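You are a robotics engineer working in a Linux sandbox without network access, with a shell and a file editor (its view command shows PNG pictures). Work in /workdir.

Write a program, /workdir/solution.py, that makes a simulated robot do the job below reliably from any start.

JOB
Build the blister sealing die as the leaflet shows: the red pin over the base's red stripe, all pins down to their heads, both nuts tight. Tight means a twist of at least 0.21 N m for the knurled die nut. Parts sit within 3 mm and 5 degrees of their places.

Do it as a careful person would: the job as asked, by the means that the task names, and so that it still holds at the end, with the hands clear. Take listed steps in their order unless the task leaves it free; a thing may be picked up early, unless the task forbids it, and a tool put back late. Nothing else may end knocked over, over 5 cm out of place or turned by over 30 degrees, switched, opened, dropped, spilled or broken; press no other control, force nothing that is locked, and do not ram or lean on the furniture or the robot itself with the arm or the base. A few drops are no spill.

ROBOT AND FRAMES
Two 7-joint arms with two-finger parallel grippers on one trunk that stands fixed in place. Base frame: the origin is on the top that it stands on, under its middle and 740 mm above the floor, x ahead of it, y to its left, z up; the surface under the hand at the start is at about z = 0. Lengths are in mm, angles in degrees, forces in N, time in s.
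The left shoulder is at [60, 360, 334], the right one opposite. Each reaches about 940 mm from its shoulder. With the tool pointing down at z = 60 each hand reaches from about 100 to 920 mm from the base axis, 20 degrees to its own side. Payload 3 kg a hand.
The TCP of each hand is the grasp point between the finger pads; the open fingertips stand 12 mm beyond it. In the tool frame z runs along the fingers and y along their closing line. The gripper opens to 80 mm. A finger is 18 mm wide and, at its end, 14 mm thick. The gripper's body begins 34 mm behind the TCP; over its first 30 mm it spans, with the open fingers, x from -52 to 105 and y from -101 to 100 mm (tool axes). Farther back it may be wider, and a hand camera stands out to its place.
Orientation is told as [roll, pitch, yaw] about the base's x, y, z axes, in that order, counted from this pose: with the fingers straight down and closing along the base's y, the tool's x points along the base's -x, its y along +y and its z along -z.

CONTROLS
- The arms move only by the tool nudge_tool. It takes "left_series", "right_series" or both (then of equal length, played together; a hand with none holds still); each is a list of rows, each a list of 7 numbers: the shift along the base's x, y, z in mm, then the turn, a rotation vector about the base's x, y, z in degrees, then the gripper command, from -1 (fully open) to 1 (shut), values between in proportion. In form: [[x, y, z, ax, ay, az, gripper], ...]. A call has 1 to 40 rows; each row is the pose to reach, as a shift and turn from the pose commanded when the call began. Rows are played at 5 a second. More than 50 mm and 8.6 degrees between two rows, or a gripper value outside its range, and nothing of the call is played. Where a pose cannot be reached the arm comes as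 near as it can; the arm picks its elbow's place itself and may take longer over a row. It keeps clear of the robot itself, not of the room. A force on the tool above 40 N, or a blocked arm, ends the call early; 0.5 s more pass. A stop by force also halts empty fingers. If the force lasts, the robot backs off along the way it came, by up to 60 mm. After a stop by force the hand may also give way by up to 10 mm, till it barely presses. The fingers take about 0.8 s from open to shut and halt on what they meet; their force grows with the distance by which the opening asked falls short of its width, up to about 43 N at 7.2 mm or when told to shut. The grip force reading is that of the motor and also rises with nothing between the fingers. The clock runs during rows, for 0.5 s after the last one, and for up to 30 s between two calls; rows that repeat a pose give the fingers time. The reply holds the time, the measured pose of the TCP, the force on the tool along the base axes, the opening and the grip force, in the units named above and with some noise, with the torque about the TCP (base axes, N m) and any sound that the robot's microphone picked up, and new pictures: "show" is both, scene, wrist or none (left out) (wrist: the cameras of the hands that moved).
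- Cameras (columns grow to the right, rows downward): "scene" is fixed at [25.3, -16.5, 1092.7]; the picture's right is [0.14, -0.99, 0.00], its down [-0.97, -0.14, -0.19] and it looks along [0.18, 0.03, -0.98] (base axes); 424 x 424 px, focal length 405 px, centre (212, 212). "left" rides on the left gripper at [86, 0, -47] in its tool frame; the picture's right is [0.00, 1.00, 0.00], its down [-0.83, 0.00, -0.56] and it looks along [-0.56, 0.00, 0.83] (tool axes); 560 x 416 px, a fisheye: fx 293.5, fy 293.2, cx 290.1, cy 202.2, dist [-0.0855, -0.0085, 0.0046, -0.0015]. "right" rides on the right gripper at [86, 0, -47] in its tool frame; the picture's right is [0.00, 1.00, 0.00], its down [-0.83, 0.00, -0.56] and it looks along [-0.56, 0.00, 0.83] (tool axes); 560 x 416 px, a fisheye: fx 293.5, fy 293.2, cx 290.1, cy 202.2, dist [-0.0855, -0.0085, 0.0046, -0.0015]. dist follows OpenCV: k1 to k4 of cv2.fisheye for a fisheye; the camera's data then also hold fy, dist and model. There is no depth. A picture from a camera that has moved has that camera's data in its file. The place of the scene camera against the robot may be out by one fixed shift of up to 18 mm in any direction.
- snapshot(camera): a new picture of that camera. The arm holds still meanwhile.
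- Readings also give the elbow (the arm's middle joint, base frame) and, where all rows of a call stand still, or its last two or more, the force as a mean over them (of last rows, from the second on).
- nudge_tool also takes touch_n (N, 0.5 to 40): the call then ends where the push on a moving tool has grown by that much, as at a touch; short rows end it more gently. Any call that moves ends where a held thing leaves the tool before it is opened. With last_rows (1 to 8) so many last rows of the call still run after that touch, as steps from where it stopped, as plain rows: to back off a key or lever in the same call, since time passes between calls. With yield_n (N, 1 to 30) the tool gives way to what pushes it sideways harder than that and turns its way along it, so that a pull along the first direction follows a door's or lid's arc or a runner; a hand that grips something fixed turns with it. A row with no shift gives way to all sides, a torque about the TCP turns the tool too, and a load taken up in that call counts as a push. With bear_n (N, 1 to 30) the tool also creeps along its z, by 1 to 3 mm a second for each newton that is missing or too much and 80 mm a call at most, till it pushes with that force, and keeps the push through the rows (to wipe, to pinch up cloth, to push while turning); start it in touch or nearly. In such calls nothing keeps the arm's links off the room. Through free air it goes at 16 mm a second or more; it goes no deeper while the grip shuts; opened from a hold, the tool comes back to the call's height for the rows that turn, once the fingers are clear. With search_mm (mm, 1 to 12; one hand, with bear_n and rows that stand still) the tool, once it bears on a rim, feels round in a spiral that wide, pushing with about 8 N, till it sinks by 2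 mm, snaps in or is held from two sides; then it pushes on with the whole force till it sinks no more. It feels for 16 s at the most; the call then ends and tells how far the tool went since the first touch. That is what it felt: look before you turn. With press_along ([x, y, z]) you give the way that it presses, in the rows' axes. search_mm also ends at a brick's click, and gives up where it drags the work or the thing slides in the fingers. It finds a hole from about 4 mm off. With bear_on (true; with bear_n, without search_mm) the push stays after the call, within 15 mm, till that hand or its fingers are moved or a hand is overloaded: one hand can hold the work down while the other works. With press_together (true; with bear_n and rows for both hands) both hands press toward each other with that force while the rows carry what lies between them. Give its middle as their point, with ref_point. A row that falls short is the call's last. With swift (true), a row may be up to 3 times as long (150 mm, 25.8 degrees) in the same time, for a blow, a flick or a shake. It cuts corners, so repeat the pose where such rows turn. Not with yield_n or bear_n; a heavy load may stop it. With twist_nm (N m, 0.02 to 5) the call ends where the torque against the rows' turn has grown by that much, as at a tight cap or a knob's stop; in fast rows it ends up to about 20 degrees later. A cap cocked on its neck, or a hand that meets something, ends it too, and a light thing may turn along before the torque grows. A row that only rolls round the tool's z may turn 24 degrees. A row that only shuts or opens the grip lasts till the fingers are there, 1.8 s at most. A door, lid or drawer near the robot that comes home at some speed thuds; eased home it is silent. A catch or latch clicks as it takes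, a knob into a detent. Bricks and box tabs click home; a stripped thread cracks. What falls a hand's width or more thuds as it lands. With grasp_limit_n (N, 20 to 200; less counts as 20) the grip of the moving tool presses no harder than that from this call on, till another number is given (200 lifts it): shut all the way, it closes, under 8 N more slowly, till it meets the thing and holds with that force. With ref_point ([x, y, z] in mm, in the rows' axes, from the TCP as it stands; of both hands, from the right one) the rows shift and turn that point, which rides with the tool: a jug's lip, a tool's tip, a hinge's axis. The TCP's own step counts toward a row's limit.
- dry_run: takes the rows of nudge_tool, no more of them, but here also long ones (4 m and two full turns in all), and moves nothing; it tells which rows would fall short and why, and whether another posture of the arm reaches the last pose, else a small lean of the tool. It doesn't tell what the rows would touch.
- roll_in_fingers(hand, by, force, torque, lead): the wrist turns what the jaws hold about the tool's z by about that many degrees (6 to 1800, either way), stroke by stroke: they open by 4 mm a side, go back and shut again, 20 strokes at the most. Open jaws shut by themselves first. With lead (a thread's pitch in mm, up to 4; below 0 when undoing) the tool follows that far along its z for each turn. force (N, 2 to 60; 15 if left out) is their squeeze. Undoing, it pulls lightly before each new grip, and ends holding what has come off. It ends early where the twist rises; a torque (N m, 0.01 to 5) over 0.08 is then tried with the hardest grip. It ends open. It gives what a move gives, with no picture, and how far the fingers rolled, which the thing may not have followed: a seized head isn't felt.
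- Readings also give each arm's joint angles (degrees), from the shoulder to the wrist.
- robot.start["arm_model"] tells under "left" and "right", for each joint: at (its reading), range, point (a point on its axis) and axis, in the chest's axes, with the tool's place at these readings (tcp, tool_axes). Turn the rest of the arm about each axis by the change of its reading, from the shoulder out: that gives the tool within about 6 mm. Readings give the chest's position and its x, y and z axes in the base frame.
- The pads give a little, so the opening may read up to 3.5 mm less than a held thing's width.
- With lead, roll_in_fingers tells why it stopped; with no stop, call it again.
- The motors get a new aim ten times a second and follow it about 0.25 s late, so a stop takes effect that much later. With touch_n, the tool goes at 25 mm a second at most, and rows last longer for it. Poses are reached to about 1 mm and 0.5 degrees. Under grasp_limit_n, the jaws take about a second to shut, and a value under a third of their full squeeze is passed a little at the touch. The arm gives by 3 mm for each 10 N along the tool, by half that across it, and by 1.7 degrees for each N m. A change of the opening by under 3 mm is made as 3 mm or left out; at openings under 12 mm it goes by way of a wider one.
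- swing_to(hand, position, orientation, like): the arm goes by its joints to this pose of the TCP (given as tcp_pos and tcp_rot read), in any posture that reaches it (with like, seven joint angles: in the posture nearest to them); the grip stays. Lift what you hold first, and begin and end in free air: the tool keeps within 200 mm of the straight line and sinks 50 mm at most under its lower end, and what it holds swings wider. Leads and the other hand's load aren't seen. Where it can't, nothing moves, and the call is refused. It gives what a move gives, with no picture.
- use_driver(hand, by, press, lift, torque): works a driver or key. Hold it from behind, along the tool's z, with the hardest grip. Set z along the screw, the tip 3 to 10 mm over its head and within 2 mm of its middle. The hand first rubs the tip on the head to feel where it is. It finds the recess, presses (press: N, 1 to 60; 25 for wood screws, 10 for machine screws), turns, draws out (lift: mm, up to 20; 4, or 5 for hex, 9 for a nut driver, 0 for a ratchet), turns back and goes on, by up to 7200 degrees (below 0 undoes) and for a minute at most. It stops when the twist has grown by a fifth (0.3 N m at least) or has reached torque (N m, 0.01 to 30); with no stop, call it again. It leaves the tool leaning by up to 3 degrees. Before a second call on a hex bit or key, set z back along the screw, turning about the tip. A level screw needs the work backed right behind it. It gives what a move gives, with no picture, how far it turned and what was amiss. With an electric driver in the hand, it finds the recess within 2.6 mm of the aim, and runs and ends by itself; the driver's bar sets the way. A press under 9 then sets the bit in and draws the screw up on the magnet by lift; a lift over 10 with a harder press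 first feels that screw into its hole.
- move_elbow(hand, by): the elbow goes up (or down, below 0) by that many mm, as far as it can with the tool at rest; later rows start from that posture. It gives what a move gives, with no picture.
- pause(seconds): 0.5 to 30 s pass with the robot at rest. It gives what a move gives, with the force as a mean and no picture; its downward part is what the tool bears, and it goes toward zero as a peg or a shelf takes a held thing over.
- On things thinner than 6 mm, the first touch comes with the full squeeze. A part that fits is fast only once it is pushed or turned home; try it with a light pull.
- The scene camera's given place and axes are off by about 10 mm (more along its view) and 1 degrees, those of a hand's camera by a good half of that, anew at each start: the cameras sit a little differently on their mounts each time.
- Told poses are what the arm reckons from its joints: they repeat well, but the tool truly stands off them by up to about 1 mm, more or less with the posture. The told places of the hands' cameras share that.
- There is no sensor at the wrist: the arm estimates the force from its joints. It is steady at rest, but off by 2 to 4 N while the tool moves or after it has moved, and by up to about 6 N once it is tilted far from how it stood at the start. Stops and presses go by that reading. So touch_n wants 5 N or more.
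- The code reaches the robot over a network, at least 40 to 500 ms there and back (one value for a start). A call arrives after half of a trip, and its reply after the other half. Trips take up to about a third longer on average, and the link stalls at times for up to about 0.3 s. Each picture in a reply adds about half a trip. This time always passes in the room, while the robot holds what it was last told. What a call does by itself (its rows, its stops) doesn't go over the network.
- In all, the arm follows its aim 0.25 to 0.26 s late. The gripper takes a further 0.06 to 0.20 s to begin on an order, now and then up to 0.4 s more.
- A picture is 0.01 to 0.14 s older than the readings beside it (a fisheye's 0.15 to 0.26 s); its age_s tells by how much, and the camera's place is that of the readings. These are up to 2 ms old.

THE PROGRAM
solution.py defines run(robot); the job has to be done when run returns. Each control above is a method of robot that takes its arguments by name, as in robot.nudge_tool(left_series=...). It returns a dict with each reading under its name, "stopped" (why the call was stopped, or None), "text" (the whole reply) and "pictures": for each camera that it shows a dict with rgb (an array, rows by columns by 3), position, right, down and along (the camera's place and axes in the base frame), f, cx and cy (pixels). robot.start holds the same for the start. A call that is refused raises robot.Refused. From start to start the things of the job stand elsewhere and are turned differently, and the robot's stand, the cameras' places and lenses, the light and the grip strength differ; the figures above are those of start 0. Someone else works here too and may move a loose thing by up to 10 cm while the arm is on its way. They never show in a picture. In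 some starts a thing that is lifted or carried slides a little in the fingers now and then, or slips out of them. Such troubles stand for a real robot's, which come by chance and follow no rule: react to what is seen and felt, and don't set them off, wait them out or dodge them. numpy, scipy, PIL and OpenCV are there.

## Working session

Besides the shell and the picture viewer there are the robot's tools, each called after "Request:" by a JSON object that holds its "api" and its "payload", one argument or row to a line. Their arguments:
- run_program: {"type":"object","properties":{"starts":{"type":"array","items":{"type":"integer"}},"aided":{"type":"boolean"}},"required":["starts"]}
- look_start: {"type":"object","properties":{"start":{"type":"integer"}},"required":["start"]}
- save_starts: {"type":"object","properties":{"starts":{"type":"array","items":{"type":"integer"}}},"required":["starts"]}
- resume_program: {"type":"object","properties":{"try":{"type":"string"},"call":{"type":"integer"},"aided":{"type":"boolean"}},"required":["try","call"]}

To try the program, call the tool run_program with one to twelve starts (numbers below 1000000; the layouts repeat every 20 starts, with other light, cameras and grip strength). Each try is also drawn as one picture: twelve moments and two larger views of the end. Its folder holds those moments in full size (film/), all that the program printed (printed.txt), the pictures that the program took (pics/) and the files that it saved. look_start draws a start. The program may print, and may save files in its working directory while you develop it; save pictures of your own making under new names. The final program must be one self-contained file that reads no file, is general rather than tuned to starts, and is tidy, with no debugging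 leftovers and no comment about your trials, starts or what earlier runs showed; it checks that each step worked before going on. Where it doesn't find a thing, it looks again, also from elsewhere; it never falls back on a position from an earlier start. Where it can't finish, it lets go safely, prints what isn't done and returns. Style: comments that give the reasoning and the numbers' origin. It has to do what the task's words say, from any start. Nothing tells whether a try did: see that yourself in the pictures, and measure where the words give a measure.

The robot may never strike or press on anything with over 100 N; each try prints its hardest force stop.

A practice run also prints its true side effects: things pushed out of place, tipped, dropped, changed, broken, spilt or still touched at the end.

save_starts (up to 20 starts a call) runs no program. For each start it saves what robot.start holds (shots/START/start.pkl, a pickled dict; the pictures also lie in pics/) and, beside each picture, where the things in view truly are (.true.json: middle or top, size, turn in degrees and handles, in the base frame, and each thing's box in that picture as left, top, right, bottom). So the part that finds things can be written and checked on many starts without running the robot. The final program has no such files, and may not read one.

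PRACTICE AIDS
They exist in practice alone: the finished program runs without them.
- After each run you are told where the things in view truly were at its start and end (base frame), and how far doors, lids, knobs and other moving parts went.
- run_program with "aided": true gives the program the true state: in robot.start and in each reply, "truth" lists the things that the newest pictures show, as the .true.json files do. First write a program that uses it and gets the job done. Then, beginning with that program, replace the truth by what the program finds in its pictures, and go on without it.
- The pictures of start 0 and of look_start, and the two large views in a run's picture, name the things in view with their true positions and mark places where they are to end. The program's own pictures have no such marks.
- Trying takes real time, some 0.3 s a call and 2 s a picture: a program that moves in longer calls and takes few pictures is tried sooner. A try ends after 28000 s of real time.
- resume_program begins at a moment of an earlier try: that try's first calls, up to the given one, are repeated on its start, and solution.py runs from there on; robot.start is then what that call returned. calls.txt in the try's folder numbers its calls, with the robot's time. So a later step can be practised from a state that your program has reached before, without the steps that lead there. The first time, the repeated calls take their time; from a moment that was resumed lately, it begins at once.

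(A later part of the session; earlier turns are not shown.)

```bash
cd /workdir && cat devtools.py tplan.py mk.sh; wc runs/014_start0/log.txt; cat runs/014_start0/printed.txt; grep -n -i "force\b\|stop" runs/014_start0/log.txt | head -40 | cut -c1-260
```

```text
# ======================= dev logging =======================
import pickle, builtins, time, traceback, resource
LOG=open("log.txt","w"); META=open("views.pkl","wb")
np.set_printoptions(suppress=True,linewidth=220,precision=1)
class D: calls=0; t=0.0; truth=[]; job=None
def log(*a): builtins.print(f"[{D.calls} {D.t:.0f}s]",*a,file=LOG,flush=True)
def print(*a): log('PRINT',*a); builtins.print(f"[{D.calls}]",*[str(x)[:150] for x in a])
def ps(p):
    if p is None: return 'None'
    return f"{p.p} tilt {p.tilt:.1f}"+(f" az {bearing(p.axis):.0f}" if p.tilt>3 else '')+f" yaw {bearing(p.R[:,0]):.1f}"
def tp(p):
    r=Rotation.from_matrix(p.R@TOOL_DOWN).as_euler('xyz',degrees=True); return f"{p.p} rpy {r}"
def tru(kind,near):
    n={'brass pin':'brass','red pin':'red stop'}.get(kind.name,kind.name.split()[0])
    c=[t for t in D.truth if n in t['name']]
    if not c: return 'truth -'
    t=min(c,key=lambda t:length(vec(t['centre'])-near))
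    c=vec(t['centre']); 
    if kind.shape is PLATE: c[2]-=kind.band[0]/-2*-1
    return f"truth {c} tilt {t.get('tilt')} yaw {t['yaw']} ERR {near-c}"
class Spy:
    def __init__(s,r): s.r=r; s.start=r.start; s.Refused=r.Refused
    def __getattr__(s,n):
        f=getattr(s.r,n)
        def g(**k):
            r=f(**k); D.calls+=1; D.t=r.get('time',D.t)
            if n=='snapshot': D.truth=r.get('truth',[])
            if n=='dry_run':
                if 'every row' not in r['text']: log('  dry',r['text'][:170])
            elif n not in('pause','snapshot'):
                h=k.get('hand') or ('left' if 'left_series' in k else 'right')
                o={a:b for a,b in k.items() if a not in('show','left_series','right_series','hand')}
                x=' | '.join(l for l in r['text'].split('\n') if not l.startswith(('left_','right_','chest','time','stopped','truth')) and 'joints allow' not in l)[:200]
                log('    ',n[:5],h[0],len(k.get(h+'_series',[])),o or '',vec(r[h+'_tcp_pos']),vec(r[h+'_tcp_rot']),'F',vec(r[h+'_wrist_force']),'Tz',r[h+'_ft_torque'][2],'w',r[h+'_grip_width'],'q7',round(r[h+'_joint angles'][6]),'ez',round(r[h+'_elbow'][2]),('STOP '+r['stopped'][:95]) if r['stopped'] else '',x)
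            return r
        return g
_look=Hand.look
def look(h):
    v=_look(h); v.call=D.calls
    pickle.dump(dict(call=D.calls,hand=h.side,p=h.pose.p,R=h.pose.R,width=h.opening,mount=h.mount_error,truth=D.truth,who=[f.name for f in traceback.extract_stack()[-5:-1]],
        load=h.load and (h.load.kind.name,h.held.p,h.held.R)),META); META.flush()
    return v
Hand.look=look
def after(owner,name,show):
    f=getattr(owner,name) if owner else globals()[name]
    def g(*a,**k):
        t=time.process_time(); r=f(*a,**k); s=show(r,*a)
        if s: log(name,s,f'cpu {time.process_time()-t:.1f}')
        return r
    setattr(owner,name,g) if owner else globals().__setitem__(name,g)
def mid(k,p): return p.apply(k.shape.middle)
after(None,'calibrate',lambda r,*a:f"mount {r[0]} base {ps(r[1])} q {r[2]:.2f} from {a[1].p}")
after(None,'fit_plate',lambda r,v,k,g:f"{k.name} {r[0]:.2f} {ps(r[1])} {tru(k,mid(k,r[1]))}")
after(None,'fit_turned',lambda r,v,k,f,c,rad,*a:rad<15 and f"{k.name} {r[0]:.2f} {ps(r[1])} {tru(k,mid(k,r[1]))}")
after(None,'find_turned',lambda r,p,k,f:f"{k.name} "+' '.join(f"{s:.2f}@{t.middle.round().astype(int)}/{t.pose.tilt:.0f}" for s,t in r[:6]))
after(None,'fit_held',lambda r,v,k,h:f"{k.name} {r[0]:.2f} change {r[1].p-h.p} {apart(r[1],h)[1]:.1f}deg; world {ps(v.tool@r[1])} {tru(k,mid(k,v.tool@r[1]))}")
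after(None,'fit_seated',lambda r,v,k,s,d:f"{k.name} n={len(v)} {r[0]:.2f} off {r[1].p-s.p} tilt {r[1].tilt:.1f} {tru(k,mid(k,r[1]))}")
after(Job,'take_stock',lambda r,j,v:'\n      '+'\n      '.join(f"{t.kind.name} {ps(t.pose)}" for t in [*j.fixtures.values(),*j.loose])+'\n     ')
after(Job,'plan',lambda r,j,t,*a:f"{t.kind.name} at {ps(t.pose)} -> {r[0].hand.side} cost {r[0].cost:.1f}+{r[2].cost:.1f} grasp {tp(r[0].pose)} place {tp(r[2].part@r[0].held.inverse())} short {r[2].short:.1f} {'' if r[1].on_base else 'REST'}")
after(Job,'lower',lambda r,j,h,s,p:f"{s.kind.name} ok={r} over seat {(h.pose@h.held).p-p.part.p}")
_run=run
def run(robot):
    try: _run(Spy(robot))
    except Exception: log(traceback.format_exc()); raise
    finally: log('END cpu',round(time.process_time()),'MB',resource.getrusage(resource.RUSAGE_SELF).ru_maxrss//1000)
# offline planner test on all layouts, with a fake robot that only says yes to dry runs
from dev import *
import json
class Fake:
    class Refused(Exception): pass
    def __init__(s,st): s.start=st
def layout(n):
    T={}
    for f in glob.glob(f'/workdir/shots/{n}/**/*.true.json',recursive=True):
        d=json.load(open(f)); d=d if isinstance(d,list) else d.get('things',d)
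        for t in d: T[(t['name'],round(t['centre'][0]),round(t['centre'][1]))]=t
    return list(T.values())
def tp(p):
    r=Rotation.from_matrix(p.R@TOOL_DOWN).as_euler('xyz',degrees=True); return f"{p.p.round()} {r[1:].round()}"
def make(n):
    j=Job(Fake(pickle.load(open(f'/workdir/shots/{n}/start.pkl','rb')))); T=layout(n); j.surveys=1
    j.within_reach=lambda *a:True
    for t in T:
        c=vec(t['centre']); nm=t['name']; R=turn(UP,t['yaw'])
        if 'cavity' in nm:
            B=Pose([c[0]+20,c[1]-335,12],turn(UP,-90)); j.fixtures[BLUE_BASE]=Thing(BLUE_BASE,B)
            for h in j.hands: h.base=B
        if 'cavity' in nm or 'gasket' in nm:
            j.loose.append(Thing(CAVITY_PLATE if 'cav' in nm else GASKET,Pose(vec(c[:2],t['foot_top_z'][1]),R))); j.stands.append(Thing(WOODEN_STAND,Pose(vec(c[:2],16),R)))
        elif 'leaflet' in nm: j.fixtures[PAPER]=Thing(PAPER,Pose(vec(c[:2],0),R)@Pose([0,-100,0]))
        elif 'tray' in nm: j.fixtures[GREY_TRAY]=Thing(GREY_TRAY,Pose(vec(c[:2],12),R))
        else:
            k=BRASS_PIN if 'brass' in nm else RED_PIN if 'red' in nm else DIE_NUT if 'nut' in nm else DIE_SPACER
            ax=turn([1,0,0],t['tilt'])@UP
            j.loose.append(Thing(k,k.shape.resting(ax).shifted(vec(c[:2],4 if k in(DIE_NUT,DIE_SPACER) else 0))))
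    die=j.fixtures[BLUE_BASE].pose
    j.loose.sort(key=lambda thing: (thing.pose.tilt < 20, length(np.maximum(np.abs(die.local(thing.middle)[:2]) - BASE.half, 0))))
    return j
def simulate(j,verbose=True):
    n=0
    while j.open_seats() and n<20:
        n+=1; seats=j.open_seats(j.open_seats()[0].kind); th=next((t for t in j.loose if t.kind is seats[0].kind),None)
        if th is None: j.built[seats[0]]=Thing(seats[0].kind,seats[0].poses(j.hands[0])[0]); continue
        t0=time.time()
        try: g,s,p=j.plan(th,seats)
        except Trouble as e: print('   FAIL',e,th.pose.p); j.loose.remove(th); continue
        j.active=g.hand
        if verbose or g.cost+p.cost>1.5 or not s.on_base: print(f"   {th.kind.name[:6]:6} {g.hand.side[0]} {g.cost:.1f}+{p.cost:.1f} {tp(g.pose)} -> {tp(p.part@g.held.inverse())} short {p.short:.0f} {'' if s.on_base else 'REST'} {time.time()-t0:.1f}s")
        th.pose=p.part
        if s.on_base: j.loose.remove(th); j.built[s]=th
if __name__=='__main__':
    for n in map(int,sys.argv[2:]): print(n); simulate(make(n),sys.argv[1]=='v')
#!/bin/sh
cd /workdir; cat src/*.py devtools.py > solution.py; python -m pyflakes solution.py 2>/dev/null | head; python -c "import ast;ast.parse(open('/workdir/solution.py').read())"
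  347  9629 46283 runs/014_start0/log.txt
[405] The die is built and both nuts are tight.
64:[78 138s]      nudge l 16 {'touch_n': 8} [299.2 -97.4  39.1] [  -0.1    0.2 -105. ] F [0.4 0.  0.1] Tz 0.22 w 20.9 q7 -21 ez 569 STOP stopped in row 16 (left hand): the force on the tool changed by as much as was asked; the comma 
89:[107 181s]      nudge r 7 {'touch_n': 6} [300.3 139.1  89.1] [  0.1   0.2 105.6] F [-0.2  0.2 -0.7] Tz 0.36 w 21.3 q7 -28 ez 584 STOP stopped in row 7 (right hand): the force on the tool changed by as much as was asked; the comma 
90:[108 186s]      nudge r 3 {'bear_n': 8, 'search_mm': 5} [299.5 138.9  37.6] [  0.2  -0.3 105.7] F [-1.1  0.7 -0.4] Tz 0.2 w 21.3 q7 -26 ez 556 STOP stopped in row 3 (right hand): it sank and bears again, or is held from two sides; the commande the right too
91:[109 187s]      nudge r 1 {'touch_n': 8} [299.7 139.1  37.5] [  0.2  -0.3 105.7] F [-0.9  1.  -0.4] Tz 0.17 w 21.3 q7 -26 ez 556 STOP stopped in row 1 (right hand): the force on the tool changed by as much as was asked; the comma 
116:[138 216s]      nudge r 7 {'touch_n': 6} [338.6  20.8  75.8] [-0.2 -4.6 90.3] F [ 0.7  0.7 -4.2] Tz 0.27 w 36.9 q7 -28 ez 611 STOP stopped in row 6 (right hand): the force on the tool changed by as much as was asked; the comma 
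117:[139 221s]      nudge r 3 {'bear_n': 8, 'search_mm': 5} [337.8  20.9  50.1] [ 1.7 -5.8 89.9] F [ 1.1  0.3 -1.9] Tz 0.27 w 36.9 q7 -28 ez 595 STOP stopped in row 3 (right hand): it sank and bears again, or is held from two sides; the commande the right tool
147:[173 268s]      nudge l 4 {'touch_n': 8} [337.  19.  62.] [ -0.3   0.  -90.1] F [ 0.4  0.  -0.4] Tz 0.12 w 36.1 q7 -19 ez 609 STOP stopped in row 4 (left hand): the force on the tool changed by as much as was asked; the comman 
219:[257 373s]      nudge r 7 {'touch_n': 6} [256.4  21.4  83.7] [ -0.1   0.  105.4] F [1.3 0.  0.4] Tz 0.08 w 11.0 q7 -26 ez 624 STOP stopped in row 7 (right hand): the force on the tool changed by as much as was asked; the comma 
243:[285 425s]      nudge r 7 {'touch_n': 6} [300.6 -49.3  93.1] [ -0.2   0.8 105.5] F [0.8 0.6 0.2] Tz 0.16 w 11.0 q7 -41 ez 640 STOP stopped in row 4 (right hand): the force on the tool changed by as much as was asked; the comma 
244:[286 432s]      nudge r 3 {'bear_n': 8, 'search_mm': 5} [300.2 -52.4  74.7] [ -0.1   0.8 105.5] F [-0.3 -0.6  1.7] Tz 0.21 w 11.0 q7 -34 ez 631 STOP stopped in row 3 (right hand): it sank and bears again, or is held from two sides; the commande the right t
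245:[287 433s]      nudge r 1 {'touch_n': 8} [300.4 -52.3  74.6] [ -0.1   0.8 105.5] F [ 0.1 -0.6  0.6] Tz 0.2 w 11.0 q7 -34 ez 631 STOP stopped in row 1 (right hand): the force on the tool changed by as much as was asked; the comma 
268:[314 467s]      nudge r 8 {'touch_n': 6} [299.5 139.5  81.3] [  -0.1    0.1 -179.4] F [ 0.3 -0.9  0. ] Tz 0.29 w 29.3 q7 -84 ez 545 STOP stopped in row 7 (right hand): the force on the tool changed by as much as was asked; the comma 
270:[316 473s]      nudge r 6 {'touch_n': 7} [299.7 137.5  78.9] [-0.2  0.  30.2] F [2.1 0.2 0.8] Tz 0.2 w 28.9 q7 49 ez 579 STOP stopped in row 5 (right hand): the force on the tool changed by as much as was asked; the comma 
280:[327 554s]      roll_ r 0 {'by': 1800, 'force': 15, 'torque': 0.3, 'lead': 1.25} [299.9 137.9  76.4] [ -0.4   0.4 -71.2] F [0.8 0.9 0.3] Tz 0.05 w 44.8 q7 119 ez 576  fingers rolled: 1080.0 | strokes: 7
281:[328 617s]      roll_ r 0 {'by': 1800, 'force': 15, 'torque': 0.3, 'lead': 1.25} [300.2 137.8  74.6] [  0.    1.  -71.8] F [ 0.4  0.9 -0.9] Tz 0.23 w 44.8 q7 120 ez 577  fingers rolled: 900.0 | strokes: 6
282:[329 678s]      roll_ r 0 {'by': 1800, 'force': 15, 'torque': 0.3, 'lead': 1.25} [300.  137.7  74. ] [ 0.  -0.9 79.4] F [ 0.6  0.2 -1.3] Tz 0.1 w 44.8 q7 -14 ez 583 STOP the twist at the wrist rose to the torque asked for fingers rolled: 383.0 | strokes: 6
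289:[337 688s]      nudge r 20 {'twist_nm': 0.4} [299.7 138.9  72.8] [ -0.1   0.1 107.7] F [1.3 1.1 0.5] Tz -0.04 w 28.5 q7 -38 ez 580 STOP stopped in row 3 (right hand): the torque grew by the amount asked; the commanded pose is now t 
310:[362 722s]      nudge r 8 {'touch_n': 6} [300.2 -98.7  79.4] [  0.1  -0.3 165.6] F [ 1.9  0.1 -4.1] Tz 0.28 w 28.9 q7 -117 ez 644 STOP stopped in row 7 (right hand): the force on the tool passed its limit at 40 N (the readings are stops so far: 1, the hard
311:[363 727s]      nudge r 20 {'bear_n': 3} [299.4 -98.6  78.9] [ 0.2 -0.5 15.3] F [3.5 0.2 1.9] Tz 0.08 w 28.9 q7 31 ez 644  stops so far: 1, the hardest at 40 N
312:[364 728s]      nudge r 6 {'touch_n': 7} [299.5 -98.6  78.9] [ 0.1 -0.5 15.2] F [ 1.1  0.8 -0.9] Tz 0.1 w 28.9 q7 31 ez 644 STOP stopped in row 5 (right hand): the force on the tool changed by as much as was asked; the comma stops so far: 1, the hardest at
314:[365 729s]      nudge r 1  [298.5 -98.6  78.7] [ 0.2 -0.5 15.7] F [ 0.4  0.2 -0.4] Tz 0.1 w 41.8 q7 31 ez 644  stops so far: 1, the hardest at 40 N
315:[366 731s]      nudge r 3  [298.5 -99.1  98.6] [ 0.2 -0.5 15.7] F [1.6 1.7 0.2] Tz 0.04 w 41.8 q7 32 ez 651  stops so far: 1, the hardest at 40 N
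316:[367 731s]      nudge r 1  [298.5 -99.6 123.6] [ 0.2 -0.5 15.7] F [ 0.4 -0.1  0.4] Tz 0.16 w 41.8 q7 34 ez 657  stops so far: 1, the hardest at 40 N
318:[370 737s]      nudge r 18  [299.1 -97.3 124.9] [ 0.   0.  92.9] F [-0.1  0.2 -0.5] Tz 0.13 w 41.8 q7 -43 ez 657  stops so far: 1, the hardest at 40 N
320:[373 739s]      nudge r 2  [299.3 -97.6 100.7] [ 0.1  0.  92.8] F [ 1.   0.  -0.6] Tz 0.17 w 41.8 q7 -45 ez 651  stops so far: 1, the hardest at 40 N
321:[374 741s]      nudge r 6 {'touch_n': 7} [299.7 -97.9  78.9] [ 0.   0.  92.8] F [ 1.1  0.7 -0.7] Tz 0.19 w 41.8 q7 -48 ez 643  stops so far: 1, the hardest at 40 N
322:[375 808s]      roll_ r 0 {'by': 1800, 'force': 15, 'torque': 0.3, 'lead': 1.25} [300.4 -98.9  74.3] [ -0.2   0.2 -57.3] F [ 0.  -0.3 -1.8] Tz 0.1 w 44.8 q7 104 ez 642  stops so far: 1, the hardest at 40 N | fingers rolled: 1050.0 | strokes: 7
323:[376 874s]      roll_ r 0 {'by': 1800, 'force': 15, 'torque': 0.3, 'lead': 1.25} [299.8 -98.   70.6] [  0.2   0.7 -57.7] F [ 0.6 -0.4 -0.7] Tz 0.19 w 44.8 q7 104 ez 640  stops so far: 1, the hardest at 40 N | fingers rolled: 900.0 | strokes: 6
324:[377 962s]      roll_ r 0 {'by': 1800, 'force': 15, 'torque': 0.3, 'lead': 1.25} [300.2 -97.   72.5] [ 0.  -0.8 69.9] F [ 0.9  0.  -0.8] Tz 0.24 w 44.8 q7 -13 ez 640 STOP the twist at the wrist rose to the torque asked for stops so far: 1, the hardest at 4
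325:[378 964s]      nudge r 3  [300.1 -97.  117.5] [ 0.  -0.9 69.9] F [ 0.2  0.1 -0.7] Tz 0.12 w 44.8 q7 -29 ez 655  stops so far: 1, the hardest at 40 N
326:[379 965s]      nudge r 6  [300.  -97.1 117.6] [-0.2  0.  92.8] F [-0.8  0.2 -0.8] Tz 0.17 w 41.8 q7 -50 ez 655  stops so far: 1, the hardest at 40 N
328:[382 968s]      nudge r 2  [300.3 -96.6  94.7] [-0.2  0.  92.8] F [ 1.6  0.5 -0.9] Tz 0.36 w 41.8 q7 -44 ez 649  stops so far: 1, the hardest at 40 N
329:[383 970s]      nudge r 6 {'touch_n': 7} [300.1 -97.2  72.5] [-0.2  0.  92.8] F [ 0.7  0.1 -0.4] Tz 0.27 w 41.8 q7 -35 ez 640  stops so far: 1, the hardest at 40 N
330:[384 971s]      nudge r 1  [299.7 -97.3  72.4] [-0.1  0.1 92.9] F [ 1.4 -0.7  0.8] Tz 0.32 w 29.3 q7 -35 ez 640  stops so far: 1, the hardest at 40 N
331:[385 972s]      nudge r 20 {'twist_nm': 0.4} [299.7 -97.3  72.3] [-0.1  0.1 92.3] F [0.7 0.2 0.2] Tz -0.1 w 29.3 q7 -35 ez 640 STOP stopped in row 2 (right hand): the torque grew by the amount asked; the commanded pose is now t stops so far: 1, the hardest
332:[386 973s]      nudge r 1  [299.7 -97.3  72.3] [-0.1  0.1 92.3] F [ 1.2  0.6 -0.2] Tz 0.13 w 42.2 q7 -35 ez 640  stops so far: 1, the hardest at 40 N
333:[387 974s]      nudge r 3  [299.9 -97.   92. ] [-0.1  0.1 92.3] F [ 1.8  1.2 -0.3] Tz -0.03 w 42.2 q7 -43 ez 648  stops so far: 1, the hardest at 40 N
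334:[388 975s]      nudge r 1  [299.6 -97.3 117.8] [-0.1  0.1 92.3] F [ 2.  -0.1 -0.9] Tz 0.06 w 42.2 q7 -50 ez 655  stops so far: 1, the hardest at 40 N
335:[389 980s]      nudge r 20  [350.7  21.  169.8] [ 0.1 25.2  0.1] F [ 0.2 -1.6 -1. ] Tz -0.06 w 80.2 q7 38 ez 625  stops so far: 1, the hardest at 40 N
336:[392 985s]      nudge r 14  [302.   17.7 189.7] [  0.    9.9 -54.9] F [ 0.6  0.6 -1.1] Tz 0.12 w 80.2 q7 93 ez 655  stops so far: 1, the hardest at 40 N
```

```bash
cd /workdir && sed -n '1,20p;40,135p' runs/014_start0/log.txt | cut -c1-215
```

```text
[1 1s]      nudge l 4  [632.3 267.9 419.7] [ 0.   0.  -0.1] F [ 0.2  0.8 -0.7] Tz 0.18 w 80.2 q7 9 ez 645  
[2 3s]      nudge r 3  [ 605.9 -269.4  420.6] [0. 0. 0.] F [-0.3  2.2 -1.2] Tz 0.19 w 80.2 q7 9 ez 652  
[3 7s]      nudge r 17  [ 369.7 -559.7  419.9] [ 0.  -0.1  0. ] F [ 0.   0.5 -0.2] Tz 0.13 w 80.2 q7 -23 ez 635  
[4 9s]      nudge l 7  [419.7 260.2 379.8] [-0.2  4.7  0.1] F [ 0.4  0.  -1. ] Tz 0.13 w 80.2 q7 12 ez 648  
[7 12s]      nudge l 5  [359.3 340.2 319.6] [-0.3 28.1 -0.1] F [ 1.4 -1.1 -1.2] Tz 0.11 w 80.2 q7 3 ez 656  
[10 17s]      nudge l 18  [339.6 -30.4 319.8] [ 0.  28.1  0. ] F [1.6 0.3 0.1] Tz 0.31 w 80.2 q7 40 ez 649  
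[13 23s]      nudge l 20  [455.2 385.2 382.2] [-0.2 10.5  0. ] F [ 1.1  0.4 -0.6] Tz 0.01 w 80.2 q7 -2 ez 658  
[14 26s]      nudge l 12  [370.  560.5 420.3] [0. 0. 0.] F [ 1.2 -0.3 -0.2] Tz -0.02 w 80.2 q7 -22 ez 634  
[15 30s]      nudge r 15  [ 419.7 -330.4  379.5] [ 0.1  5.2 -0.2] F [-0.6 -0.1 -0.4] Tz 0.23 w 80.2 q7 2 ez 645  
[18 33s]      nudge r 6  [ 360.  -420.6  320.1] [ 0.3 28.   0. ] F [ 0.  -0.5  0.7] Tz 0.23 w 80.2 q7 -7 ez 656  
[21 39s]      nudge r 20  [339.8 -29.6 320.1] [-0.1 27.9 -0.1] F [ 0.3 -1.6  0.4] Tz -0.07 w 80.2 q7 34 ez 657  
[24 44s]      nudge r 4  [345.9  16.  169.9] [-0.2 25.3  0.1] F [-0.6 -0.9 -1.2] Tz 0.02 w 80.2 q7 37 ez 628  
[27 49s]      nudge r 14  [297.8  13.1 189.7] [  0.1  10.1 -54.8] F [ 0.8  1.  -0.4] Tz 0.3 w 80.2 q7 93 ez 656  
[30 53s]      nudge r 12  [298.5  16.4 130.3] [0.1 0.2 0.1] F [ 0.4 -0.1  0.6] Tz 0.36 w 80.2 q7 62 ez 641  
[33 58s]      nudge r 13  [298.3  19.6 190.6] [-0.2 10.  55.3] F [-0.6 -0.4 -0.9] Tz 0.13 w 80.2 q7 3 ez 649  
[36 61s]      nudge r 8  [293.   47.6 219.9] [-0.1 20.  95.3] F [-1.1  0.   0.2] Tz 0.35 w 80.2 q7 -22 ez 642  
[38 62s] calibrate mount [-0.8 -0.6 -3.7 -0.8  0.1 -0.4] base [299.7  20.9  12.3] tilt 0.0 yaw -89.7 q 0.96 from [295.4  16.2  12. ] cpu 0.1
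[39 67s]      nudge r 20  [ 467.7 -272.2  323. ] [-0.1  9.8 46.2] F [-0.1  0.2  0.2] Tz 0.16 w 80.2 q7 -32 ez 660  
[40 72s]      nudge r 19  [ 370.1 -560.5  420.2] [0.3 0.  0.2] F [ 1.6  1.3 -1.3] Tz 0.13 w 80.2 q7 -28 ez 639  
[41 76s]      nudge l 20  [442.6 234.4 258.5] [ 0.1 16.1  0.1] F [0.9 0.3 0.6] Tz 0.08 w 80.2 q7 13 ez 660  
      spacer [ 432.7 -209.1    5. ] tilt 0.0 yaw 0.0
      spacer [ 424.6 -258.1    4.1] tilt 0.0 yaw 0.0
      cavity plate [279.6 354.9  26. ] tilt 0.0 yaw -90.1
      gasket [ 279.4 -314.9   21. ] tilt 0.0 yaw -89.7
      nut [ 415.3 -307.4    4.3] tilt 0.0 yaw 0.0
      nut [ 405.  -361.6    4.3] tilt 0.0 yaw 0.0
      cpu 13.2
[57 97s] plan spacer at [ 432.7 -209.1    5. ] tilt 0.0 yaw 0.0 -> left cost 0.0+0.0 grasp [ 432.7 -209.1   31. ] rpy [   0.    0. -105.] place [298.8 -97.5  38.1] rpy [   0.     0.  -105.1] short 0.0  cpu 0.9
[58 114s]      nudge l 7  [ 432.1 -208.7  146.1] [  -0.1    0.3 -105. ] F [ 0.4  0.8 -0.3] Tz 0.05 w 34.6 q7 -35 ez 534  
[61 116s]      nudge l 3  [ 432.3 -209.1   76.2] [   0.2    0.2 -105. ] F [ 0.5 -0.9 -1.4] Tz 0.13 w 34.6 q7 -34 ez 501  
[63 117s] fit_turned spacer 0.64 [ 433.3 -209.9    5.3] tilt 0.0 yaw 0.0 truth [ 434. -210.   18.] tilt 0 yaw -101.0 ERR [-0.7  0.1  1.3] cpu 0.2
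[64 117s] plan spacer at [ 433.3 -209.9    5.3] tilt 0.0 yaw 0.0 -> left cost -0.6+0.0 grasp [ 433.3 -209.9   31.3] rpy [   0.    0. -105.] place [298.8 -97.5  38.1] rpy [   0.     0.  -105.1] short 0.0  cpu 0.8
[65 119s]      nudge l 1  [ 432.7 -210.1   76.1] [   0.2    0.2 -105. ] F [ 0.6 -1.  -1.4] Tz 0.15 w 34.6 q7 -34 ez 500  
[66 120s]      nudge l 1  [ 432.8 -209.7   63.6] [   0.1    0.2 -105. ] F [ 0.1  2.3 -0.8] Tz 0.21 w 34.6 q7 -33 ez 494  
[67 122s]      nudge l 8 {'touch_n': 7} [ 432.8 -209.5   31. ] [   0.1    0.2 -105. ] F [1.4 0.5 1.2] Tz 0.12 w 34.6 q7 -33 ez 475  
[68 124s]      nudge l 1  [ 432.8 -209.5   31. ] [   0.1    0.2 -105. ] F [1.5 0.5 1. ] Tz 0.12 w 20.9 q7 -33 ez 475  
[69 125s]      nudge l 3  [ 433.5 -209.8   51.4] [   0.1    0.2 -105. ] F [ 0.7  0.9 -1.2] Tz -0.02 w 20.9 q7 -33 ez 487  
[70 126s]      nudge l 2  [ 433.2 -209.4   91.2] [   0.1    0.2 -105. ] F [ 0.4 -0.1 -1.2] Tz 0.05 w 20.9 q7 -34 ez 509  
[71 128s]      nudge l 6  [298.7 -96.3 116.4] [   0.     0.2 -105. ] F [ 0.7 -0.4 -0.9] Tz -0.02 w 20.9 q7 -29 ez 610  
[72 129s]      nudge l 1  [298.6 -96.8 111.4] [  -0.1    0.3 -105. ] F [0.7 0.1 0.1] Tz 0.22 w 20.9 q7 -28 ez 608  
[74 130s] fit_held spacer 0.61 change [-0.1  0.5  0.3] 0.1deg; world [299.  -97.2  85.6] tilt 0.2 yaw 0.0 truth [299. -97.  99.] tilt 0 yaw -101.0 ERR [ 0.1 -0.2  0.6] cpu 0.1
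[75 131s]      nudge l 1  [297.8 -97.4 103.8] [  -0.1    0.3 -105. ] F [ 0.7 -0.1 -0.9] Tz 0.22 w 20.9 q7 -27 ez 604  
[76 132s]      nudge l 2  [298.  -97.   96.8] [  -0.1    0.3 -105. ] F [0.8 0.3 0.5] Tz 0.21 w 20.9 q7 -27 ez 601  
[77 134s]      nudge l 7 {'touch_n': 6} [299.1 -97.6  84.7] [   0.1    0.2 -105. ] F [ 4.1 -2.3  0.8] Tz 0.19 w 20.9 q7 -25 ez 595  
[78 138s]      nudge l 16 {'touch_n': 8} [299.2 -97.4  39.1] [  -0.1    0.2 -105. ] F [0.4 0.  0.1] Tz 0.22 w 20.9 q7 -21 ez 569 STOP stopped in row 16 (left hand): the force on the tool changed by as much as was as
[78 138s] lower spacer ok=True over seat [ 0.7 -0.3  1. ] cpu 0.0
[79 139s]      nudge l 1  [298.  -96.8  38.9] [  -0.1    0.2 -105. ] F [-0.3  0.1  0. ] Tz 0.14 w 33.8 q7 -21 ez 569  
[80 140s]      nudge l 3  [298.2 -97.   58.6] [  -0.1    0.3 -105. ] F [-0.3  1.1 -0.7] Tz -0.05 w 33.8 q7 -23 ez 581  
[81 141s]      nudge l 1  [298.5 -96.6  83.4] [  -0.1    0.2 -105. ] F [1.9 0.8 0.4] Tz 0.09 w 33.8 q7 -25 ez 594  
[83 142s] fit_seated spacer n=1 0.58 off [ 0.4 -0.2  1.1] tilt 0.0 truth [299. -98.  26.] tilt 0 yaw -101.0 ERR [0.3 0.4 1.2] cpu 0.1
[84 144s]      nudge l 1  [298.  -96.6 103. ] [   0.     0.2 -105. ] F [0.3 0.3 0. ] Tz 0.13 w 33.8 q7 -27 ez 604  
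[85 149s]      nudge l 20  [487.5 257.  256.2] [ -0.2  -0.1 -51.2] F [ 1.5 -0.3 -0.2] Tz 0.06 w 33.8 q7 -41 ez 660  
[86 153s]      nudge l 19  [369.3 559.8 420.3] [-0.3  0.   0.1] F [ 0.7  0.6 -0.6] Tz 0.09 w 33.8 q7 -30 ez 640  
[87 153s] plan spacer at [ 424.6 -258.1    4.1] tilt 0.0 yaw 0.0 -> right cost 0.3+0.0 grasp [ 424.6 -258.1   30.1] rpy [ 0.  0. 60.] place [299.2 138.9  38.3] rpy [  0.    0.  105.3] short 0.0  cpu 1.0
[88 158s]      nudge r 20  [ 424.4 -258.1  145.4] [ 0.2  0.1 60.3] F [-0.5  0.1 -0.1] Tz 0.22 w 33.4 q7 -46 ez 658  
[91 160s]      nudge r 3  [ 424.9 -257.9   75. ] [ 0.2  0.  60.2] F [0.6 0.8 1.1] Tz 0.17 w 33.4 q7 -43 ez 637  
[93 162s] fit_turned spacer 0.68 [ 424.2 -258.4    4. ] tilt 0.0 yaw 0.0 truth [ 424. -259.   18.] tilt 0 yaw -101.0 ERR [ 0.2  0.6 -0. ] cpu 0.2
[94 162s] plan spacer at [ 424.2 -258.4    4. ] tilt 0.0 yaw 0.0 -> right cost -0.6+0.0 grasp [ 424.2 -258.4   30. ] rpy [ 0.  0. 60.] place [299.2 138.9  38.3] rpy [  0.    0.  105.3] short 0.0  cpu 1.0
[95 164s]      nudge r 1  [ 424.7 -258.    75.2] [ 0.2  0.  60.2] F [0.5 0.8 1. ] Tz 0.17 w 33.4 q7 -43 ez 637  
[96 165s]      nudge r 1  [ 424.5 -258.2   62.1] [ 0.2  0.  60.2] F [2.1 0.4 1.1] Tz 0.2 w 33.4 q7 -42 ez 631  
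[97 167s]      nudge r 8 {'touch_n': 7} [ 424.4 -258.5   29.8] [ 0.2  0.  60.2] F [-0.6  0.4  1.3] Tz 0.21 w 33.4 q7 -41 ez 611  
[98 168s]      nudge r 1  [ 424.4 -258.5   29.7] [ 0.2  0.  60.2] F [-0.8  0.4  1.3] Tz 0.22 w 21.3 q7 -41 ez 611  
[99 169s]      nudge r 3  [ 424.5 -259.1   49.6] [ 0.2  0.  60.2] F [ 0.6  1.  -0.5] Tz -0.03 w 21.3 q7 -42 ez 624  
[100 170s]      nudge r 2  [ 424.1 -258.7   90.8] [ 0.3  0.  60.2] F [ 0.5  1.4 -0.3] Tz 0.17 w 21.3 q7 -44 ez 644  
[101 175s]      nudge r 20  [299.6 139.1 117. ] [  0.1   0.2 105.7] F [-0.3  1.2  0.5] Tz 0.19 w 21.3 q7 -30 ez 597  
[102 176s]      nudge r 1  [299.4 139.3 111.7] [  0.1   0.2 105.7] F [ 0.6  0.5 -0.1] Tz 0.39 w 21.3 q7 -30 ez 595  
[104 177s] fit_held spacer 0.68 change [ 0.8  0.6 -0.8] 0.2deg; world [299.1 138.2  87. ] tilt 0.1 yaw 45.4 truth [300. 138. 100.] tilt 0 yaw -55.0 ERR [-0.9  0.2  1. ] cpu 0.1
[105 178s]      nudge r 1  [299.4 140.  103.6] [  0.1   0.2 105.7] F [ 0.8 -0.7 -0.1] Tz 0.42 w 21.3 q7 -29 ez 591  
[106 179s]      nudge r 2  [299.9 139.8  96.3] [  0.1   0.2 105.7] F [-0.3  0.3 -0.6] Tz 0.33 w 21.3 q7 -29 ez 587  
[107 181s]      nudge r 7 {'touch_n': 6} [300.3 139.1  89.1] [  0.1   0.2 105.6] F [-0.2  0.2 -0.7] Tz 0.36 w 21.3 q7 -28 ez 584 STOP stopped in row 7 (right hand): the force on the tool changed by as much as was as
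[108 186s]      nudge r 3 {'bear_n': 8, 'search_mm': 5} [299.5 138.9  37.6] [  0.2  -0.3 105.7] F [-1.1  0.7 -0.4] Tz 0.2 w 21.3 q7 -26 ez 556 STOP stopped in row 3 (right hand): it sank and bears again, or is held 
[109 187s]      nudge r 1 {'touch_n': 8} [299.7 139.1  37.5] [  0.2  -0.3 105.7] F [-0.9  1.  -0.4] Tz 0.17 w 21.3 q7 -26 ez 556 STOP stopped in row 1 (right hand): the force on the tool changed by as much as was as
[109 187s] lower spacer ok=True over seat [ 0.1 -0.6  0.3] cpu 0.0
[110 188s]      nudge r 1  [299.7 139.1  37.5] [  0.2  -0.3 105.7] F [-0.8  1.1 -0.7] Tz 0.16 w 34.2 q7 -26 ez 556  
[111 189s]      nudge r 3  [299.9 138.9  56.9] [  0.2  -0.3 105.7] F [ 0.7  0.9 -0.1] Tz 0.0 w 34.2 q7 -27 ez 567  
[112 190s]      nudge r 1  [299.4 138.6  82.2] [  0.2  -0.4 105.7] F [ 0.2  0.4 -0.3] Tz 0.11 w 34.2 q7 -28 ez 581  
[114 191s] fit_seated spacer n=1 0.64 off [ 0.2 -0.4  0.2] tilt 0.0 truth [300. 139.  26.] tilt 0 yaw -55.0 ERR [-0.6 -0.5  0.4] cpu 0.1
[115 191s]   dry right hand would fall short: row 7, 8, 9, 10, 11, 12, 13, 14, 15, 16, 17, 18, 19, 20, 21 (row 7: the arm would meet the other arm; short by 10.0 mm and 1.0 degrees; anoth
[116 191s]   dry right hand would fall short: row 7, 8, 9 (row 7: the arm would meet the other arm; short by 10.0 mm and 1.0 degrees; no clear posture reaches the last pose from here; it 
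[117 191s] plan cavity plate at [279.6 354.9  26. ] tilt 0.0 yaw -90.1 -> right cost 0.2+0.0 grasp [317.1 354.8  26.5] rpy [ 0.  -5.  89.9] place [337.2  21.   50.8] rpy [ 0.  -5.  90.3] short 0.0  cpu 0.7
[118 194s]      nudge r 1  [299.9 138.6 103.4] [  0.2  -0.3 105.7] F [ 0.7  1.4 -0.3] Tz 0.13 w 49.0 q7 -29 ez 591  
[119 196s]      nudge r 7  [316.6 355.  141.6] [-0.2 -4.7 90. ] F [1.7 1.2 0.3] Tz 0.11 w 49.0 q7 -12 ez 478  
[122 198s]      nudge r 3  [317.6 355.1  72.6] [-0.3 -5.  90.1] F [0.6 2.  0.7] Tz 0.21 w 49.0 q7 -12 ez 444  
[124 199s] fit_plate cavity plate 0.66 [279.6 354.8  26.5] tilt 0.2 yaw -89.8 truth [280. 355.  26.] tilt 0 yaw -90.0 ERR [-0.4 -0.2  0.5] cpu 0.2
[125 199s] plan cavity plate at [279.6 354.8  26.5] tilt 0.2 yaw -89.8 -> right cost -0.4+0.0 grasp [317.1 355.   27. ] rpy [-0.  -5.  90.2] place [337.2  21.1  50.8] rpy [ 0.  -4.8 90.3] short 0.0  cpu 0.4
[126 201s]      nudge r 1  [317.5 354.9  72.4] [-0.3 -4.9 90.1] F [0.1 1.5 0. ] Tz 0.2 w 49.0 q7 -12 ez 444  
[127 202s]      nudge r 1  [316.6 355.1  59. ] [-0.3 -5.  90.1] F [0.3 1.6 1.3] Tz 0.13 w 49.0 q7 -11 ez 436  
[128 204s]      nudge r 8 {'touch_n': 7} [317.1 355.   27.4] [-0.3 -4.9 90.1] F [-0.3  0.9 -1. ] Tz 0.23 w 49.0 q7 -11 ez 416  
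[129 206s]      nudge r 1  [317.  355.   27.1] [-0.3 -4.9 90.1] F [-0.7 -0.2 -0.2] Tz 0.15 w 36.9 q7 -11 ez 416  
[130 207s]      nudge r 3  [317.5 354.9  46.7] [-0.2 -4.9 90.1] F [ 0.3  0.7 -4.5] Tz 0.11 w 36.9 q7 -12 ez 428  
[131 208s]      nudge r 2  [317.2 355.1  78.4] [-0.3 -4.9 90.1] F [ 0.8  1.6 -2.6] Tz 0.06 w 36.9 q7 -12 ez 447  
[132 211s]      nudge r 10  [337.3  20.8 102.6] [-0.2 -4.7 90.2] F [ 1.1  1.1 -3. ] Tz 0.15 w 36.9 q7 -31 ez 624  
[133 211s]      nudge r 1  [337.3  21.2  97.2] [-0.2 -4.7 90.2] F [ 0.5  1.4 -3.7] Tz 0.22 w 36.9 q7 -30 ez 622  
[135 212s] fit_held cavity plate 0.57 change [ 0.7  0.9 -0.4] 0.4deg; world [299.   20.1  97. ] tilt 0.1 yaw -89.6 truth [300.  21.  96.] tilt 0 yaw -90.0 ERR [-1.  -0.9  1. ] cpu 0.1
[136 214s]      nudge r 1  [337.9  21.7  88.4] [-0.2 -4.7 90.2] F [ 1.2  1.5 -3.9] Tz 0.25 w 36.9 q7 -29 ez 617  
[137 215s]      nudge r 2  [338.1  22.   82.3] [-0.2 -4.7 90.2] F [ 0.7  1.  -3.4] Tz 0.26 w 36.9 q7 -28 ez 614  
[138 216s]      nudge r 7 {'touch_n': 6} [338.6  20.8  75.8] [-0.2 -4.6 90.3] F [ 0.7  0.7 -4.2] Tz 0.27 w 36.9 q7 -28 ez 611 STOP stopped in row 6 (right hand): the force on the tool changed by as much as was asked
[139 221s]      nudge r 3 {'bear_n': 8, 'search_mm': 5} [337.8  20.9  50.1] [ 1.7 -5.8 89.9] F [ 1.1  0.3 -1.9] Tz 0.27 w 36.9 q7 -28 ez 595 STOP stopped in row 3 (right hand): it sank and bears again, or is held fr
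[140 222s]      nudge r 1 {'touch_n': 8} [338.1  21.   50.1] [ 1.8 -5.8 89.9] F [0.7 1.6 0. ] Tz 0.21 w 36.9 q7 -28 ez 595  
[140 222s] lower cavity plate ok=True over seat [ 0.  -0.6  0.7] cpu 0.0
[141 223s]      nudge r 1  [338.1  20.9  50.1] [ 1.7 -5.8 89.9] F [ 0.4  0.  -0.5] Tz 0.19 w 48.6 q7 -28 ez 595  
[142 224s]      nudge r 3  [337.9  20.5  68.5] [ 1.7 -5.8 89.9] F [1.8 0.5 0.2] Tz 0.1 w 48.6 q7 -30 ez 606  
[143 225s]      nudge r 1  [337.9  20.8  93.7] [ 1.7 -5.8 89.9] F [0.  1.3 0.1] Tz 0.1 w 48.6 q7 -33 ez 619  
[145 226s] fit_seated cavity plate n=1 0.68 off [-0.1 -0.5  0.4] tilt 0.2 truth [300.  21.  50.] tilt 0 yaw -90.0 ERR [-0.4 -0.6  0.6] cpu 0.1
[146 232s]      nudge r 20  [ 470.1 -338.6  285.5] [ 0.9 -2.5 37.2] F [0.5 0.3 0.2] Tz 0.13 w 48.6 q7 -40 ez 658  
[147 235s]      nudge r 14  [ 369.7 -560.1  419.9] [ 0.  -0.2  0. ] F [ 0.6  0.9 -0.2] Tz 0.15 w 48.6 q7 -31 ez 641  
[148 235s]   dry left hand would fall short: row 10, 12, 13, 14, 15, 16 (row 10: the arm would meet the other arm; short by 19.0 mm and 1.0 degrees; another posture of the arm reaches the
[149 235s]   dry left hand would fall short: row 10, 12 (row 10: the arm would meet the other arm; short by 19.0 mm and 1.0 degrees; no clear posture reaches the last pose from here; it d
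[150 235s] plan gasket at [ 279.4 -314.9   21. ] tilt 0.0 yaw -89.7 -> left cost 0.1+0.0 grasp [ 316.9 -314.7   27. ] rpy [  0.    0.  -89.7] place [336.6  20.5  61.1] rpy [  0.    0.  -90.1] short 0.0  cpu 0.7
[151 240s]      nudge l 20  [577.1 202.2 291.6] [ -0.5   0.2 -43.9] F [ 1.1  0.5 -0.2] Tz 0.13 w 48.6 q7 -27 ez 648  
[152 245s]      nudge l 20  [ 342.6 -295.3  148.8] [ -0.3   0.1 -87.6] F [1.5 0.4 0.4] Tz 0.07 w 48.6 q7 -8 ez 505  
[153 246s]      nudge l 1  [ 317.4 -314.9  142. ] [ -0.3   0.1 -89.5] F [ 0.6  1.  -1. ] Tz 0.23 w 48.6 q7 -7 ez 494  
[156 248s]      nudge l 3  [ 316.8 -315.6   72. ] [ -0.4   0.  -89.5] F [ 1.  -0.6  0.3] Tz 0.07 w 48.6 q7 -6 ez 460  
[158 250s] fit_plate gasket 0.94 [ 279.4 -315.4   21.4] tilt 0.1 yaw -90.2 truth [ 280.  -315.    21.5] tilt 0 yaw -90.0 ERR [-0.6 -0.4 -0.1] cpu 0.1
[159 250s] plan gasket at [ 279.4 -315.4   21.4] tilt 0.1 yaw -90.2 -> left cost -0.5+0.0 grasp [ 316.9 -315.5   27.4] rpy [ -0.    0.  -90.2] place [336.6  20.4  61.1] rpy [  0.    0.1 -90.1] short 0.0  cpu 0.2
[160 251s]      nudge l 1  [ 316.9 -315.3   71.9] [ -0.4   0.  -90. ] F [ 0.7 -0.1 -0.3] Tz 0.07 w 48.6 q7 -7 ez 460  
```

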